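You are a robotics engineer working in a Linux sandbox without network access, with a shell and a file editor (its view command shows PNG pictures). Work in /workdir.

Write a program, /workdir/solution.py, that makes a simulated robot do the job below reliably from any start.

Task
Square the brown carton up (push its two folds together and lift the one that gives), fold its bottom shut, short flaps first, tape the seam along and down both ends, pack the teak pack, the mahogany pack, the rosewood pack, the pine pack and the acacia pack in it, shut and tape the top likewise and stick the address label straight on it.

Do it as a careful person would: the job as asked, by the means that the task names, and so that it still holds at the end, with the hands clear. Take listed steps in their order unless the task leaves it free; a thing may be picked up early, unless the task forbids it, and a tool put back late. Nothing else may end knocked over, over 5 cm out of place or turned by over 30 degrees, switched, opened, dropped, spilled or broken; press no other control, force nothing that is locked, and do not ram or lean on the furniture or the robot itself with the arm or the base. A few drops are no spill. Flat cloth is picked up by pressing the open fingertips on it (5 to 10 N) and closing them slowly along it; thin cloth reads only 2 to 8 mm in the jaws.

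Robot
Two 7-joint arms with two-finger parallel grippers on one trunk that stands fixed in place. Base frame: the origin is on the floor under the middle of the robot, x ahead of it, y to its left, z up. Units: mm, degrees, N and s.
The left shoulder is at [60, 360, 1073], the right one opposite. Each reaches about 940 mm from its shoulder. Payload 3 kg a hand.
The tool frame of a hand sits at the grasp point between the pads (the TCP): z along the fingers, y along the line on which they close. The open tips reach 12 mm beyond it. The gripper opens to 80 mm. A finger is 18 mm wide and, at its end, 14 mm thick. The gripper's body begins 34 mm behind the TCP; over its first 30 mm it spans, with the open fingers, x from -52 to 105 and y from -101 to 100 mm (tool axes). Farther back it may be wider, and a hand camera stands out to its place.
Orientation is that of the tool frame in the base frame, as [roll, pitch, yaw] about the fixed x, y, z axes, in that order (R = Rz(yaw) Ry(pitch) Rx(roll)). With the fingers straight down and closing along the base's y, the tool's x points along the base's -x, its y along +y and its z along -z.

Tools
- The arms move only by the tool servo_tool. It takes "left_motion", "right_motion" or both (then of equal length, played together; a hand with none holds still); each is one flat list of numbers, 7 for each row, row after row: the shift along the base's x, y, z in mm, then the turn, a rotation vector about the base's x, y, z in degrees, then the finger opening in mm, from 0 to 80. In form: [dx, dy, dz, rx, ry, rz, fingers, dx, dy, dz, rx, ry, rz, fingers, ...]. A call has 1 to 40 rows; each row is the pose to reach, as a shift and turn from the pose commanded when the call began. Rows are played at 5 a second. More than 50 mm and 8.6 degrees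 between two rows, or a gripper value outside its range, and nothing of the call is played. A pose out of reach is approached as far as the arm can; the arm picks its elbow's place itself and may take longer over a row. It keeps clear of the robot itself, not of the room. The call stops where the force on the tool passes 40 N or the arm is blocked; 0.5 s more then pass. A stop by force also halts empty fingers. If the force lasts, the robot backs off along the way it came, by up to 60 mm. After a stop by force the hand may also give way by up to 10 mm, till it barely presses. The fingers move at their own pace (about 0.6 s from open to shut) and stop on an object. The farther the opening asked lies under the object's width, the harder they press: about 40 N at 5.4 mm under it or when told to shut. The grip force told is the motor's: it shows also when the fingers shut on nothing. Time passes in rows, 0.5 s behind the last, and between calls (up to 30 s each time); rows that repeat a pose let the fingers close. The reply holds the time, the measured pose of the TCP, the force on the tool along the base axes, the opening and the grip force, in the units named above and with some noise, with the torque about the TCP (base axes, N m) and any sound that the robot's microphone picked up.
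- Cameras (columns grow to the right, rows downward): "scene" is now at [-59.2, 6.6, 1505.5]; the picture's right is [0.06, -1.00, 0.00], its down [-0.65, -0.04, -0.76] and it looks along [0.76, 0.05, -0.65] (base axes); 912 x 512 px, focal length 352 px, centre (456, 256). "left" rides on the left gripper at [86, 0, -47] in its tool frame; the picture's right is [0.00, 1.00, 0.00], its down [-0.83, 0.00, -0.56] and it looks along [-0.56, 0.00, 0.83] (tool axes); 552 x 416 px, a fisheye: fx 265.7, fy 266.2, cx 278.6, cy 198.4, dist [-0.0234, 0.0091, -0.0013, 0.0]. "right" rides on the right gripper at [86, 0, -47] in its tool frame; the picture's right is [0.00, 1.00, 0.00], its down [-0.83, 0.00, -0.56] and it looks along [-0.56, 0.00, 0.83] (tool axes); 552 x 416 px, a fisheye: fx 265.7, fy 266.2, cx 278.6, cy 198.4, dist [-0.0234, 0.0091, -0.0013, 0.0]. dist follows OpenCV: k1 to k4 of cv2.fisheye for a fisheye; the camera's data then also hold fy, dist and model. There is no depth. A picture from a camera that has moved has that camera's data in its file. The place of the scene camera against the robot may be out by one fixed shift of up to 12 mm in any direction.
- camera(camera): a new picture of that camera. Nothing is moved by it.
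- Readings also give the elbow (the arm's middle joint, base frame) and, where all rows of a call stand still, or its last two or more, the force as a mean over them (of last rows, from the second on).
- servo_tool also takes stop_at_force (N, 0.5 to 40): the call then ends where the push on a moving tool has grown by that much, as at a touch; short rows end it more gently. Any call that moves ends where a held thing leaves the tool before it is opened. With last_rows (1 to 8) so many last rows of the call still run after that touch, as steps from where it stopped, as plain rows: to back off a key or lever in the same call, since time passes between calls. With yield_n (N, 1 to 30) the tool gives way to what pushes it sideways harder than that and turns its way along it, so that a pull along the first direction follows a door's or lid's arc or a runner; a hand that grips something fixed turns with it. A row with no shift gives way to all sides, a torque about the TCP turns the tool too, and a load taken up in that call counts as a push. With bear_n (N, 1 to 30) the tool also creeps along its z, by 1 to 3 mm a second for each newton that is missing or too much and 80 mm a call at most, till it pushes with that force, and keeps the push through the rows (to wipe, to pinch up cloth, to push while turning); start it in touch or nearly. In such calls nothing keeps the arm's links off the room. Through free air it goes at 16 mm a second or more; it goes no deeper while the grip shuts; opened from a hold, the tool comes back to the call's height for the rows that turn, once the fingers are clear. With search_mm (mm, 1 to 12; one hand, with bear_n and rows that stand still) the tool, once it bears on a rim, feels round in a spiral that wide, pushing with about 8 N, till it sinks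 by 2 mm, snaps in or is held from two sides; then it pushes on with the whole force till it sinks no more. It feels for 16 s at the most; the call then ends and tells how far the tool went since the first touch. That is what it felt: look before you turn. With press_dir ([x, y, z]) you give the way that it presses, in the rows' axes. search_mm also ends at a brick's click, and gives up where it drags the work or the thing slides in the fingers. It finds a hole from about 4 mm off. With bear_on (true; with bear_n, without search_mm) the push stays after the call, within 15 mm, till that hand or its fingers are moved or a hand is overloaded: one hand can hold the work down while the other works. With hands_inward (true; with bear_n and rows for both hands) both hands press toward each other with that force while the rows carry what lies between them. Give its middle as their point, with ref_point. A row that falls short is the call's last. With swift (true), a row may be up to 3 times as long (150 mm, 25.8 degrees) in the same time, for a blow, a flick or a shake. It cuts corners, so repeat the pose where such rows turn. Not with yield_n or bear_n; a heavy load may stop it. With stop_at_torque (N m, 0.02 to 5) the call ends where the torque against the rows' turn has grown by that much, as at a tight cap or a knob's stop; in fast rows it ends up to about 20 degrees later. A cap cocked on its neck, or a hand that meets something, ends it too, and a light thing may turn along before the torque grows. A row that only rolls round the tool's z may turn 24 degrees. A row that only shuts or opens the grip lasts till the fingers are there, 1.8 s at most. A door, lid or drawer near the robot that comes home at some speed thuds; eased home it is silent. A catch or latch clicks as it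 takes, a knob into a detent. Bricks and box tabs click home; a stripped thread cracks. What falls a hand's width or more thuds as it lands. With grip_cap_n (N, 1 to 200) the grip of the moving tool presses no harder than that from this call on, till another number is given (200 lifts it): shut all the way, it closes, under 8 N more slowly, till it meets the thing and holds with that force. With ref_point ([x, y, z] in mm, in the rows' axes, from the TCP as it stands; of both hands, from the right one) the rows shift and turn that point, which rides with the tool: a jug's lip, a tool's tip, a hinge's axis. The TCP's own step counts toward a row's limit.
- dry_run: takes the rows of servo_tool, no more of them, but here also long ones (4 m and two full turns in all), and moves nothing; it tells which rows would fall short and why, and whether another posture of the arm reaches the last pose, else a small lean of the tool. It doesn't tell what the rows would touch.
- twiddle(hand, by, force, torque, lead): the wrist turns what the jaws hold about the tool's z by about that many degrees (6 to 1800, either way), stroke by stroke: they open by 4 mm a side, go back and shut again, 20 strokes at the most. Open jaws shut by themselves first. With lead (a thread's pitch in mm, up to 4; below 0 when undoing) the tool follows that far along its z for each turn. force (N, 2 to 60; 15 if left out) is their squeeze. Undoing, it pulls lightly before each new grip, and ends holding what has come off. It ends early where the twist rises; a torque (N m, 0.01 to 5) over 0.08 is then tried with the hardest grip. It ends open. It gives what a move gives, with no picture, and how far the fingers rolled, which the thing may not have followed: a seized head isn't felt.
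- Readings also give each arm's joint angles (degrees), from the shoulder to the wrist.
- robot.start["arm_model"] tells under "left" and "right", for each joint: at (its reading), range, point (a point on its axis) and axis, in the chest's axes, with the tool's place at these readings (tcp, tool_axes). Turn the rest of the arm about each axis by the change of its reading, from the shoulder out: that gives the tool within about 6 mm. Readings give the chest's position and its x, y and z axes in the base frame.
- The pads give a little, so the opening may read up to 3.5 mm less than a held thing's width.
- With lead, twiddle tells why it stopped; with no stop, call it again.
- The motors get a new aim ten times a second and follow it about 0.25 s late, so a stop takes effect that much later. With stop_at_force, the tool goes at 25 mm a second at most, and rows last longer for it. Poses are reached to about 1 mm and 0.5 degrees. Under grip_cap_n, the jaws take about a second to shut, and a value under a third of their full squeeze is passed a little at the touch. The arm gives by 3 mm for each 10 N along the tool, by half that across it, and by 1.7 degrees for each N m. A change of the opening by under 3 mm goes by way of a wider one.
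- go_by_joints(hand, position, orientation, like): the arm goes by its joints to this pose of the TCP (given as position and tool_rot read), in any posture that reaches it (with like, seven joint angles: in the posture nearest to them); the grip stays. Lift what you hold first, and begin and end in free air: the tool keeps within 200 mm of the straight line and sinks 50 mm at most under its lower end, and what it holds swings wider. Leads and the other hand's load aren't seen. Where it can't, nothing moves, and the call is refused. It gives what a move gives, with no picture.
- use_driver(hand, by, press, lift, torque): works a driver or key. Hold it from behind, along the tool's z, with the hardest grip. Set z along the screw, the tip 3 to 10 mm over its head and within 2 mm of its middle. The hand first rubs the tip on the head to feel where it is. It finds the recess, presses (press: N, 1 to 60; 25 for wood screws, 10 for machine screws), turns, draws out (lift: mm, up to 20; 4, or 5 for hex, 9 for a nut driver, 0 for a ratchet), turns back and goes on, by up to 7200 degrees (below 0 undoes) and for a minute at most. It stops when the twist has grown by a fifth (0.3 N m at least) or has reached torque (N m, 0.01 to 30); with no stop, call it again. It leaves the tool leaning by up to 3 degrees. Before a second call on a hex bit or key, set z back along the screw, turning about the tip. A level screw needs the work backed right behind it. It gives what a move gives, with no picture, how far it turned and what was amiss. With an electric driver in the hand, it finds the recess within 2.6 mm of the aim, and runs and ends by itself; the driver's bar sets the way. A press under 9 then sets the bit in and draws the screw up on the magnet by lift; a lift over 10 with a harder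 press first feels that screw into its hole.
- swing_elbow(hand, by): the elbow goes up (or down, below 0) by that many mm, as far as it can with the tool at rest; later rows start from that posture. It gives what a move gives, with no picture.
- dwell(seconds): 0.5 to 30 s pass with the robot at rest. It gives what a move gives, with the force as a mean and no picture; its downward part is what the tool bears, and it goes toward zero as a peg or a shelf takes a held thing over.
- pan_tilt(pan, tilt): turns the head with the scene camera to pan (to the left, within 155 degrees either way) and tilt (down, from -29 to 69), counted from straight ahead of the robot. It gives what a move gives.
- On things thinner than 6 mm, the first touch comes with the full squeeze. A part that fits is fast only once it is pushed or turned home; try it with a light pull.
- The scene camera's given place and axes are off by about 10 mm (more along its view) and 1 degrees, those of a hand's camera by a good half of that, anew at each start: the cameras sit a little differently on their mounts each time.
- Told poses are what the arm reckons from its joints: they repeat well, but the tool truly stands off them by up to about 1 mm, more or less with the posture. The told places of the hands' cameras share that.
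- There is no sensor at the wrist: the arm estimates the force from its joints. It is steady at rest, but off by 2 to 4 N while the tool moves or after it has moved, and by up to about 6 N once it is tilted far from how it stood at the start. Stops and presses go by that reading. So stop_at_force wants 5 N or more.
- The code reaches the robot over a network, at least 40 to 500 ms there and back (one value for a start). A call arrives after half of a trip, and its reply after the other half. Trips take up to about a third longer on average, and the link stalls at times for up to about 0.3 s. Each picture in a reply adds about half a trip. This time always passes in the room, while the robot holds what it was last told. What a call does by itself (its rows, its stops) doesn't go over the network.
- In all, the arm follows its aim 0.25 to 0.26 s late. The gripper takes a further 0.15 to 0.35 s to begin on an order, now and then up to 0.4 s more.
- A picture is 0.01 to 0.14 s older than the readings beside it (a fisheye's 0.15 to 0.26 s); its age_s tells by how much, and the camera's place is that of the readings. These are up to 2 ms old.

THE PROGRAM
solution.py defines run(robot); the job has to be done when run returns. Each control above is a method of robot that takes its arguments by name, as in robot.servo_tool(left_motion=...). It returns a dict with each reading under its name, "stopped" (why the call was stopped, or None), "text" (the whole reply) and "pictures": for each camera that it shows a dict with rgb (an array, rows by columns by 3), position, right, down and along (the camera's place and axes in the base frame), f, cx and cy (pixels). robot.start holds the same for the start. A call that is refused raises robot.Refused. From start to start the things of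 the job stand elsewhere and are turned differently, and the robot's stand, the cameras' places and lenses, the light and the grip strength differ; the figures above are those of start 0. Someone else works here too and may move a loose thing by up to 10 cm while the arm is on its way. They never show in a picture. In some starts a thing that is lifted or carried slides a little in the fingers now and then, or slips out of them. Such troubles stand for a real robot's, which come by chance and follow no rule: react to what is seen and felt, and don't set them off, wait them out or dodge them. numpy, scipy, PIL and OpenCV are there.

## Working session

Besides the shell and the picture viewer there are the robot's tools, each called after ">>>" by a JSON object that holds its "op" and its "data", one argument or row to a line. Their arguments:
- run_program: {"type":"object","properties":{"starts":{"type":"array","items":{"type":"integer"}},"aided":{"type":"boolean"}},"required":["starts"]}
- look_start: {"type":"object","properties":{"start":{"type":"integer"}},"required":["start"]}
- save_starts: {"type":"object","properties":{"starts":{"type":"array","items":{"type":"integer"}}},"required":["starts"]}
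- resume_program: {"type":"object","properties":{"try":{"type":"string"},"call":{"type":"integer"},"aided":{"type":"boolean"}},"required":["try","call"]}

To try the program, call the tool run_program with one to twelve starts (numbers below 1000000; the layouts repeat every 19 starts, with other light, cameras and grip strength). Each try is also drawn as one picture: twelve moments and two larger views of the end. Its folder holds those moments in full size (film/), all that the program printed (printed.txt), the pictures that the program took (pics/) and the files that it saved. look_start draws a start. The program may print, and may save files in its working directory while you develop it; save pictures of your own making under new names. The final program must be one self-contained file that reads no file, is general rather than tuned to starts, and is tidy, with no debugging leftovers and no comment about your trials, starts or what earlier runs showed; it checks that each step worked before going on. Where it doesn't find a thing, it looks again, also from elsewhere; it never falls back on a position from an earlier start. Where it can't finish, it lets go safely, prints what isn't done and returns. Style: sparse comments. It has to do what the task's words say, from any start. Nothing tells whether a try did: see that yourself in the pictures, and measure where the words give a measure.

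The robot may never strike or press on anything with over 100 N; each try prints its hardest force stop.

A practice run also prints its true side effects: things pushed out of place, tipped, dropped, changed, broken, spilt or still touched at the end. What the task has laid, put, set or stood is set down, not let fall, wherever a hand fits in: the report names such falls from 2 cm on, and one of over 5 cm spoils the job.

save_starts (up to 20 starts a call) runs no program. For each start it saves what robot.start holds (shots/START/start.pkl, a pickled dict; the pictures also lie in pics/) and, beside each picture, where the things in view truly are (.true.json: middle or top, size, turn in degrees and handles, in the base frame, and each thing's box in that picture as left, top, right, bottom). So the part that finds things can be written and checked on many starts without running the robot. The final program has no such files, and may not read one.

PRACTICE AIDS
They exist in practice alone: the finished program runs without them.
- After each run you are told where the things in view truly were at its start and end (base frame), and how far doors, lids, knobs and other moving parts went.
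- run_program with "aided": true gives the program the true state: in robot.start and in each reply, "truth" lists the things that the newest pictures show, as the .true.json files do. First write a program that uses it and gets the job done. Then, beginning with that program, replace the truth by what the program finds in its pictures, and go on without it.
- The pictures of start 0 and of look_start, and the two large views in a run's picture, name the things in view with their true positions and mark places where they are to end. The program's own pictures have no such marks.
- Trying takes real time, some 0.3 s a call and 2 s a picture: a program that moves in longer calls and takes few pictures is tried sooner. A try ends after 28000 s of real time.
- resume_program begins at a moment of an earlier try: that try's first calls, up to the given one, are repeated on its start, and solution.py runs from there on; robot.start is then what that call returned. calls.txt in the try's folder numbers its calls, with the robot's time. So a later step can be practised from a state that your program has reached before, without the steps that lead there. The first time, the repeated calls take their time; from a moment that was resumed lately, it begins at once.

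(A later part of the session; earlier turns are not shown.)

```bash
cd /workdir/dev; ls; wc -l p1.py p2.py p3.py
```

```text
aid.py
box.py
c1.py
cards.pkl
cmp.py
dbg.py
e1.py
e10.py
e11.py
e12.py
e13.py
e14.py
e15.py
e16.py
e17.py
e18.py
e19.py
e2.py
e20.py
e21.py
e22.py
e23.py
e3.py
e4.py
e5.py
e6.py
e7.py
e8.py
e9.py
ed.py
f1.py
f2.py
f3.py
f4.py
f5.py
f6.py
f7.py
g1.py
g2.py
gun.py
job.py
kin.py
last.sh
last2.sh
layouts.pkl
lg.sh
lib0.py
lib1.py
mk.sh
mk2.sh
mock.py
mont.py
off.py
p1.bak
p1.py
p2.bak
p2.py
p3.bak
p3.py
pp.sh
s1.txt
s2.txt
scan.py
scan2.py
see.py
sim.py
sq.py
study.py
t1.py
t10.py
t11.py
t12.py
t2.py
t3.py
t4.py
t5.py
t6.py
t7.py
t8.py
t9.py
tools.py
x1.py
  207 p1.py
  224 p2.py
  771 p3.py
 1202 total
```

```bash
cd /workdir/dev; cat p1.py
```

```text
"""Squares a flat carton, tapes its bottom shut, packs five packs, tapes the top shut and labels it."""
import collections
import contextlib
import functools
import itertools

import cv2
import numpy as np
from scipy.optimize import least_squares
from scipy.spatial.transform import Rotation as Rot

X, Y, Z = np.eye(3)
FLAT = X + Y
HANDS = ('left', 'right')
TABLE = 740.
lerp = np.interp
norm = np.linalg.norm


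class Trouble(Exception):
    pass


class OutOfReach(Trouble):
    pass


def expect(holds, otherwise):
    if not holds:
        raise Trouble(otherwise)


# Geometry. A pose is (place, axes, finger opening).

def A(*v): return np.array(v, float)
def sin(d): return np.sin(np.radians(d))
def cos(d): return np.cos(np.radians(d))
def unit(v): return v / norm(v)
def rot(axis, deg): return Rot.from_rotvec(unit(axis) * np.radians(deg)).as_matrix()
def angle(Ra, Rb): return np.degrees(Rot.from_matrix(Rb @ Ra.T).magnitude())
def heading(yaw): return A(cos(yaw), sin(yaw), 0)
def bearing(v): return np.degrees(np.arctan2(v[1], v[0]))
def wrap(a, period=360): return (a + period / 2) % period - period / 2
def ramp(v, lo, hi): return np.clip((v - lo) / (hi - lo), 0, 1)
def shifted(pose, d): return (pose[0] + d, *pose[1:])
def up(pose, h): return shifted(pose, Z * h)
def at_height(pose, z): return up(pose, max(0, z - pose[0][2]))
def turned(pose, c, Q, d=0): return c + d + Q @ (pose[0] - c), Q @ pose[1], pose[2]
def plane(o, u, v, us, vs): return o + np.asarray(us)[None, :, None] * u + np.asarray(vs)[:, None, None] * v


def frame(z, x):
    z = unit(z)
    x = unit(x - z * (x @ z))
    return np.column_stack([x, np.cross(z, x), z])


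DOWN = frame(-Z, -X)


def swing_twist(R):
    k = np.cross(-Z, R[:, 2])
    swing = k / (norm(k) + 1e-12) * np.arccos(np.clip(-R[2, 2], -1, 1))
    T = DOWN.T @ Rot.from_rotvec(-swing).as_matrix() @ R
    return swing, bearing(T[:, 0])


def patch(at, yaw, half, shift=(0, 0), radius=0):
    """A rectangle on the table, grown by a radius."""
    Q = np.array([[cos(yaw), -sin(yaw)], [sin(yaw), cos(yaw)]])
    return at[:2] + Q @ shift, Q, A(*half), radius


def room(these, those):
    """The least gap between two sets of rectangles."""
    gaps = [1e3]
    for (p, P, h, a), (q, Q, k, b) in itertools.product(these, those):
        C = np.abs(P.T @ Q)
        gaps.append(max(*(np.abs((q - p) @ P) - h - C @ k), *(np.abs((q - p) @ Q) - k - C.T @ h)) - a - b)
    return min(gaps)


# The robot

SAFE = 1080.
PARK = {'left': (A(430, 470, 1100), DOWN, 80), 'right': (A(430, -470, 1100), DOWN, 80)}


class Bot:
    def __init__(self, robot):
        self.robot, self.last = robot, dict(robot.start)
        self.aim = {h: (self.pos(h), self.ori(h), 80) for h in HANDS}
        self.shoulder = {h: self.last['chest position'] + A(*self.last['arm_model'][h]['point'][0]) @ np.array(self.last['chest axes'])
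                         for h in HANDS}
        self.sounds, self.pictures = [], {}
        self.mount, self.card = {}, {}

    def pos(self, h): return A(*self.last[h + '_position'])
    def ori(self, h): return Rot.from_euler('xyz', self.last[h + '_tool_rot'], degrees=True).as_matrix()
    def gap(self, h): return self.last[h + '_finger_gap']
    def holds(self, h): return self.aim[h][2] == 0 and self.gap(h) > 10
    def span(self, h, p): return norm((p - self.shoulder[h])[:2])

    def give(self, h):
        """How far the hand is pushed off its aim: about 1.8 N for each mm."""
        return self.pos(h) - self.aim[h][0]

    def take(self, reply):
        self.last.update(reply)
        for line in reply['text'].split('\n'):
            if line.startswith('heard:'):
                self.sounds += line[6:].replace(',', ' ').split()
        return reply

    def roll(self, h, pose):
        """The last joint's angle at a pose, with the elbow up."""
        p, R = pose[:2]
        z, S = R[:, 2], self.shoulder[h]
        fore = unit(p - S - 100 * Z)
        for _ in range(3):
            side = unit(fore - z * (fore @ z))
            to = p - 207 * z - 88 * side - S
            d = unit(to)
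            a = np.degrees(np.arccos(np.clip((to @ to + 393 ** 2 - 327 ** 2) / (786 * norm(to)), -1, 1))) - 12
            fore = d * cos(a) - unit(Z - d * d[2]) * sin(a)
        return wrap(bearing(side @ R * A(-1, 1, 1)) * (1 if h == 'right' else -1) + 45) - 45

    def between(self, h, a, b):
        """Poses from a to b as a function of 0..1, the wrist rolling the way its range allows; and the turn's size."""
        size = angle(a[1], b[1])
        if size < 40:
            v = Rot.from_matrix(b[1] @ a[1].T).as_rotvec()
            return lambda t: (a[0] + (b[0] - a[0]) * t, Rot.from_rotvec(v * t).as_matrix() @ a[1], b[2]), size
        (sa, ta), (sb, tb) = swing_twist(a[1]), swing_twist(b[1])
        roll = (self.roll(h, b) - self.roll(h, a)) * (1 if h == 'right' else -1)
        twist = roll + wrap(tb - ta - roll)

        def at(t):
            return a[0] + (b[0] - a[0]) * t, Rot.from_rotvec(sa + (sb - sa) * t).as_matrix() @ DOWN @ rot(Z, ta + twist * t), b[2]
        return at, 12 * max(angle(at(i / 12)[1], at((i + 1) / 12)[1]) for i in range(12))

    def go(self, left=None, right=None, step=45., turn=8.2, hold=0, **options):
        """Takes each hand through its list of poses; what a pose leaves out stays as it is."""
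        ways = {h: w if isinstance(w, list) else [w] for h, w in zip(HANDS, (left, right)) if w is not None}
        now = {h: self.aim[h] for h in ways}
        rows = {h: [] for h in ways}
        for k in range(max(map(len, ways.values()))):
            legs, n = {}, 1
            for h, w in ways.items():
                to = tuple(c if v is None else v for v, c in zip((*w[min(k, len(w) - 1)], None, None), now[h]))
                legs[h], size = self.between(h, now[h], to)
                n = max(n, int(np.ceil(max(norm(to[0] - now[h][0]) / step, size / turn) - 1e-6)))
                now[h] = to
            for h in ways:
                rows[h] += [legs[h]((i + 1) / n) for i in range(n)]
        self.play({h: r + r[-1:] * hold for h, r in rows.items()}, **options)

    def play(self, rows, **options):
        self.pictures = {}
        for i in range(0, len(next(iter(rows.values()))), 40):
            motion = {}
            for h, r in rows.items():
                p0, R0, _ = self.aim[h]
                motion[h + '_motion'] = [float(v) for p, R, g in r[i:i + 40]
                                         for v in (*(p - p0), *Rot.from_matrix(R @ R0.T).as_rotvec(degrees=True), g)]
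            reply = self.take(self.robot.servo_tool(**motion, **options))
            self.aim.update({h: r[i:i + 40][-1] for h, r in rows.items()})
            if reply['stopped'] or 'as far as the arm can' in reply['text']:
                for h in HANDS if reply['stopped'] else rows:
                    self.aim[h] = (self.pos(h), self.ori(h), self.aim[h][2])
                raise Trouble(reply['stopped']) if reply['stopped'] else OutOfReach('a pose is out of reach')

    def mv(self, h, *way, **options):
        self.go(**{h: list(way)}, **options)

    def both(self, pairs, **options):
        self.go(*map(list, zip(*pairs)), **options)

    def grip(self, h, opening, hold=1):
        self.mv(h, (None, None, opening), hold=hold)

    def elbows_up(self, hands):
        for h in hands:
            with contextlib.suppress(self.robot.Refused):
                self.take(self.robot.swing_elbow(hand=h, by=300))

    def reach(self, z, **poses):
        """Brings hands up to a height, across with the elbows up, and down to their poses."""
        if any(self.aim[h][0][2] < z - 5 for h in poses):
            with contextlib.suppress(OutOfReach):
                self.go(**{h: at_height(self.aim[h], z) for h in poses})
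        self.elbows_up([h for h, p in poses.items() if angle(self.aim[h][1], p[1]) > 60])
        self.go(**{h: at_height(p, z) for h, p in poses.items()})
        self.elbows_up(poses)
        if any(p[0][2] < z for p in poses.values()):
            self.go(**poses)

    def park(self, *hands):
        poses = {h: PARK[h] for h in hands or HANDS if norm(self.aim[h][0] - PARK[h][0]) > 5}
        if poses:
            self.reach(1030, **poses)

    def shoot(self, camera):
        if camera not in self.pictures:
            picture = self.take(self.robot.camera(camera=camera))['pictures'][camera]
            self.pictures[camera] = Cam(picture, self.mount.get(camera, np.zeros(6)), self.card.get(camera))
        return self.pictures[camera]
```

```bash
cd /workdir/dev; cat p2.py
```

```text
# Seeing

SAG = 1.5


class Cam:
    """A picture with its camera; fix corrects the mount in its own axes (mm, degrees), card is the carton's colour in it."""

    def __init__(self, pic, fix=np.zeros(6), card=None):
        self.pic, self.rgb, self.card = pic, pic['rgb'], card
        R = np.column_stack([pic['right'], pic['down'], pic['along']])
        self.eye = pic['position'] + R @ fix[:3] - Z * SAG
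        self.R = R @ Rot.from_rotvec(fix[3:], degrees=True).as_matrix()
        self.f, self.c = A(pic['f'], pic.get('fy', pic['f'])), A(pic['cx'], pic['cy'])
        self.dist = pic['dist'] if pic.get('model') == 'fisheye' else None

    def clear(self):
        """Where the picture isn't taken up by the lens's rim or the open fingers."""
        h, w = self.rgb.shape[:2]
        u, v = np.meshgrid(np.arange(w) - self.c[0], np.arange(h) - self.c[1])
        return (np.hypot(u, v) < 268) & (v < 170) & ((v < 78) | (np.abs(u) < 45) | (np.abs(u) > 215)) | (self.dist is None)

    def tint(self):
        """Log brightness, red over green and green over blue, all against the carton's."""
        r, g, b = np.moveaxis(np.log((cv2.GaussianBlur(self.rgb.astype(np.float32), (0, 0), .6) + 8) / (self.card + 8)), 2, 0)
        return (r + g + b) / 3, r - g, g - b

    def like(self, colour):
        return COLOURS[colour](*self.tint)

    def bend(self, t):
        return t * np.polyval([*self.dist[::-1], 1], t * t)

    def px(self, P):
        q = (P - self.eye) @ self.R
        if self.dist is None:
            return q[..., :2] / np.maximum(q[..., 2:], 1e-6) * self.f + self.c
        r = np.hypot(q[..., :1], q[..., 1:2]) + 1e-9
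        return q[..., :2] / r * self.bend(np.arctan2(r, q[..., 2:])) * self.f + self.c

    def on(self, uv, z):
        m = (uv - self.c) / self.f
        r = np.hypot(m[..., :1], m[..., 1:]) + 1e-9
        t = np.arctan(r) if self.dist is None else r
        for _ in range(0 if self.dist is None else 5):
            t = t + r - self.bend(t)
        ray = np.concatenate([m / r * np.sin(t), np.cos(t)], -1) @ self.R.T
        return self.eye + ray * (z - self.eye[2]) / ray[..., 2:]

    def at(self, image, P):
        """The image's values at these points of the room; NaN where they are out of view."""
        uv = self.px(P).astype(np.float32)
        uv = uv.reshape(-1, *uv.shape[-2:])
        image = np.where(self.clear if image.ndim == 2 else self.clear[..., None], image, np.nan).astype(np.float32)
        return cv2.remap(image, uv, None, cv2.INTER_LINEAR, borderValue=(np.nan,) * 4).reshape(P.shape[:-1] + image.shape[2:])


def eye_pose(eye, yaw, tilt, roll=0):
    """The hand's pose for its camera at eye; with no tilt the fingers point down and it looks 34 degrees ahead."""
    R = rot(Z, yaw) @ DOWN @ rot(X, roll) @ rot(Y, tilt)
    return eye - R @ A(86, 0, -47), R, 80


def mount_error(pics):
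    """From pictures taken while the camera turned on the spot: the correction under which they agree on the table."""
    fix, level, res = np.zeros(6), TABLE + 25, 1.2
    grid = plane(A(560, pics[0]['position'][1], level), X, Y, np.arange(-20, 340, res), np.arange(-270, 270, res))
    for reach_px in (16, 5):
        cams = [Cam(p, fix) for p in pics]
        maps = [c.at(cv2.GaussianBlur(np.sqrt(c.rgb.mean(2)), (0, 0), .7), grid) for c in cams]
        pairs, m = [], 11 + reach_px
        for i, j in itertools.combinations(range(len(pics)), 2):
            mask = cv2.erode(np.isfinite(maps[i] + maps[j]).astype(np.uint8), np.ones((2 * m + 3,) * 2), borderValue=0)
            corners = cv2.goodFeaturesToTrack(np.nan_to_num(maps[i]), 60, .01, 12, mask=mask, blockSize=7)
            found = []
            for u, v in [] if corners is None else corners[:, 0].astype(int):
                fit = cv2.matchTemplate(maps[j][v - m:v + m + 1, u - m:u + m + 1], maps[i][v - 11:v + 12, u - 11:u + 12], cv2.TM_CCOEFF_NORMED)
                _, peak, _, (a, b) = cv2.minMaxLoc(fit)
                if peak > .85 and 0 < min(a, b) and max(a, b) < 2 * reach_px:
                    near = fit[b - 1:b + 2, a - 1:a + 2].astype(float)
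                    gv, gu = np.gradient(near)
                    cross = (gu[2, 1] - gu[0, 1]) / 2
                    H = np.array([[np.diff(near[1], 2)[0], cross], [cross, np.diff(near[:, 1], 2)[0]]])
                    if np.linalg.eigvalsh(H)[1] < -.01:
                        d = A(a, b) - reach_px - np.linalg.solve(H, [gu[1, 1], gv[1, 1]])
                        found.append((cams[i].px(grid[v, u]), cams[j].px(grid[v, u] + A(*d, 0) * res)))
            if found:
                pairs.append((i, j, np.array(found)))

        def misfit(x):
            cs = [Cam(p, x) for p in pics]
            return np.concatenate([(cs[i].on(uv[:, 0], level) - cs[j].on(uv[:, 1], level))[:, :2].ravel() for i, j, uv in pairs] + [x / A(10, 10, 10, 1, 1, 1)])

        out = least_squares(misfit, fix, loss='soft_l1', f_scale=.5, x_scale=A(1, 1, 1, .1, .1, .1))
        fix = out.x
    expect(len(out.fun) > 120 and np.median(np.abs(out.fun)) < 1, "a hand camera's pictures don't agree")
    return fix


def colour_of(cams, points, share):
    """The colour at these points; share picks it by brightness."""
    seen = np.vstack([c.at(c.rgb, points).reshape(-1, 3) for c in cams])
    seen = seen[np.argsort(seen.sum(1))][:np.isfinite(seen[:, 0]).sum()]
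    return np.median(seen[int(len(seen) * (share - .2)):int(len(seen) * (share + .2))], 0)


def card_by_table(cams, y):
    """A first guess at the carton's colour, from the dark table's."""
    return (colour_of(cams, plane(A(570, y, TABLE), X, Y, range(0, 320, 5), range(-450, 450, 5)), .3) + 8) * A(2.6, 2.3, 1.8) - 8


def hue(a0, b0, spread, least):
    return lambda l, a, b: np.exp(-((a - a0) ** 2 + (b - b0) ** 2) / (2 * spread ** 2)) * ramp(l, least - .35, least)


COLOURS = {
    'brown': lambda l, a, b: ramp(.5 * a + .87 * b, -.2, -.07) * ramp(b - a, -.4, -.2),
    'red': lambda l, a, b: ramp(a - b, .4, .75),
    'white': hue(-.19, -.26, .1, -.05),
    'teak': hue(.15, .26, .11, -.8), 'mahogany': hue(.46, .02, .14, -1), 'rosewood': hue(.19, -.38, .13, -1.2),
    'pine': hue(-.11, -.04, .06, -.1), 'acacia': hue(-.01, .05, .065, -.4),
}


class Part:
    """A block or disc of one colour in its thing's axes, given by sections: their heights above the table and sideways shifts."""

    def __init__(self, colour, at, size, heights, shifts=0, disc=False, solid=False):
        self.colour, self.at, self.half, self.disc = colour, A(*at), A(*size) / 2, disc
        self.sections = [A(0, shift, TABLE + z) for z, shift in np.broadcast(heights, shifts)]
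        ring = [heading(t)[:2] for t in range(0, 360, 15)] if disc else itertools.product((-1, 1), repeat=2)
        self.corners = np.array([A(*(self.at + self.half * k), 0) + section for k in ring for section in self.sections + [Z * TABLE] * solid])

    def depth(self, u, v):
        """How far points lie within a section."""
        u, v = np.abs(u - self.at[0]), np.abs(v - self.at[1])
        return self.half[0] - np.hypot(u, v) if self.disc else np.minimum(self.half[0] - u, self.half[1] - v)

    def outline(self, eye):
        """Points of the outline as seen from the eye, and the edge's outward direction at each."""
        rays = self.corners - eye
        hull = self.corners[cv2.convexHull((rays[:, :2] / rays[:, 2:]).astype(np.float32), returnPoints=False)[:, 0]]
        points, outs = [], []
        for p, q in zip(hull, np.roll(hull, -1, 0)):
            out = unit(np.cross(q - p, p - eye))
            for point in np.linspace(p, q, int(norm(q - p) / 7) + 2)[1:-1]:
                points.append(point)
                outs.append(out * np.sign(out @ (p - self.corners.mean(0))))
        return np.array(points), np.array(outs)


def search(cams, parts, at, within, yaws, res=3.):
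    """The place and turn at which every part's sections best show its colour; and how well, up to 1."""
    n = int(max(norm(np.abs(p.at) + p.half) + np.abs(p.sections)[:, 1].max() for p in parts) / res) + 6
    xs, ys = (np.arange(-int(w / res) - n, int(w / res) + n + 1) * res for w in np.broadcast_to(within, 2))
    maps = [[np.dstack([c.at(c.like(p.colour), plane(A(at[0], at[1], s[2]), X, Y, xs, ys)) for c in cams]) for s in p.sections] for p in parts]

    @functools.cache
    def hull(k, shifts):
        seen = np.min([np.roll(m, shift, (1, 0)) for m, shift in zip(maps[k], shifts)], 0)
        count = np.isfinite(seen).sum(2)
        return np.where(count, np.nansum(seen, 2) / np.maximum(count, 1), .3).astype(np.float32)

    u, v = np.meshgrid(*[np.arange(-n, n + 1) * res] * 2)
    top = (-1, None, None)
    for yaw in yaws:
        scores = []
        for k, p in enumerate(parts):
            d = p.depth(u * cos(yaw) + v * sin(yaw), v * cos(yaw) - u * sin(yaw))
            inside, ring = (d > 1) & (d < 30), (d < -1) & (d > -14)
            shifts = tuple((round(s[1] * sin(yaw) / res), round(-s[1] * cos(yaw) / res)) for s in p.sections)
            scores.append(cv2.matchTemplate(hull(k, shifts), (inside / inside.sum() - ring / ring.sum()).astype(np.float32), cv2.TM_CCORR))
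        _, score, _, (i, j) = cv2.minMaxLoc((np.min(scores, 0) + np.mean(scores, 0)) / 2)
        top = max(top, (score, A(at[0] + xs[i + n], at[1] + ys[j + n], TABLE), yaw), key=lambda b: b[0])
    return top


def refine(cams, parts, at, yaw):
    """Draws the parts' outlines onto the edges in the pictures; also tells the share of the outline that fits."""
    maps = [(c, p, np.dstack([cv2.GaussianBlur(c.rgb.astype(np.float32), (0, 0), .7), c.like(p.colour)])) for c in cams for p in parts]
    for within in (9, 5, 3):
        Q, steps = rot(Z, yaw), np.arange(-2 * within - 6, 2 * within + 7) / 2
        rows, total = [], 0
        for c, p, image in maps:
            points, outs = (v @ Q.T for v in p.outline((c.eye - at * FLAT) @ Q))
            pixel = norm(points + at * FLAT - c.eye, axis=1) / c.f[0]
            across = c.at(image, (points + at * FLAT)[:, None] + outs[:, None] * (pixel[:, None] * steps)[..., None])
            for point, out, size, line in zip(points, outs, pixel, across):
                if np.isfinite(line).all():
                    total += 1
                    slope, fall = norm(line[2:, :3] - line[:-2, :3], axis=1), line[:-12, 3] - line[12:, 3]
                    k = np.argmax(slope[5:-5] * fall)
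                    if fall[k] > .35:
                        weight = np.maximum(slope[k + 3:k + 8] - slope[k + 5] / 2, 1e-6)
                        rows.append(A(*out[:2], np.cross(point, out)[2] * np.pi / 180, weight @ steps[k + 4:k + 9] / weight.sum() * size) / size)
        if len(rows) < 12:
            return at, yaw, 0.
        rows = np.array(rows)
        fit = least_squares(lambda x: np.r_[rows[:, :3] @ x - rows[:, 3], x / 10], np.zeros(3), loss='cauchy', f_scale=within / 5)
        at, yaw = at + A(*fit.x[:2], 0), yaw + fit.x[2]
    return at, yaw, (np.abs(fit.fun[:-3]) < 1.5).sum() / total


Found = collections.namedtuple('Found', 'at yaw shape score')


def find(cams, shapes, at, within, yaws):
    """A thing's place on the table, its turn and which of the shapes it has; or None."""
    rough = sorted(((*search(cams, parts, at, within, yaws), shape) for shape, parts in shapes.items()), key=lambda r: -r[0])
    top, found = .35, None
    for score, at, yaw, shape in rough[:3]:
        if score > max(.33, rough[0][0] - .12):
            at, yaw, fit = refine(cams, shapes[shape], at, yaw)
            if fit > top:
                top, found = fit, Found(at, yaw, shape, score)
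    return found


def best(finds):
    return max(filter(None, finds), key=lambda found: found.score, default=None)
```

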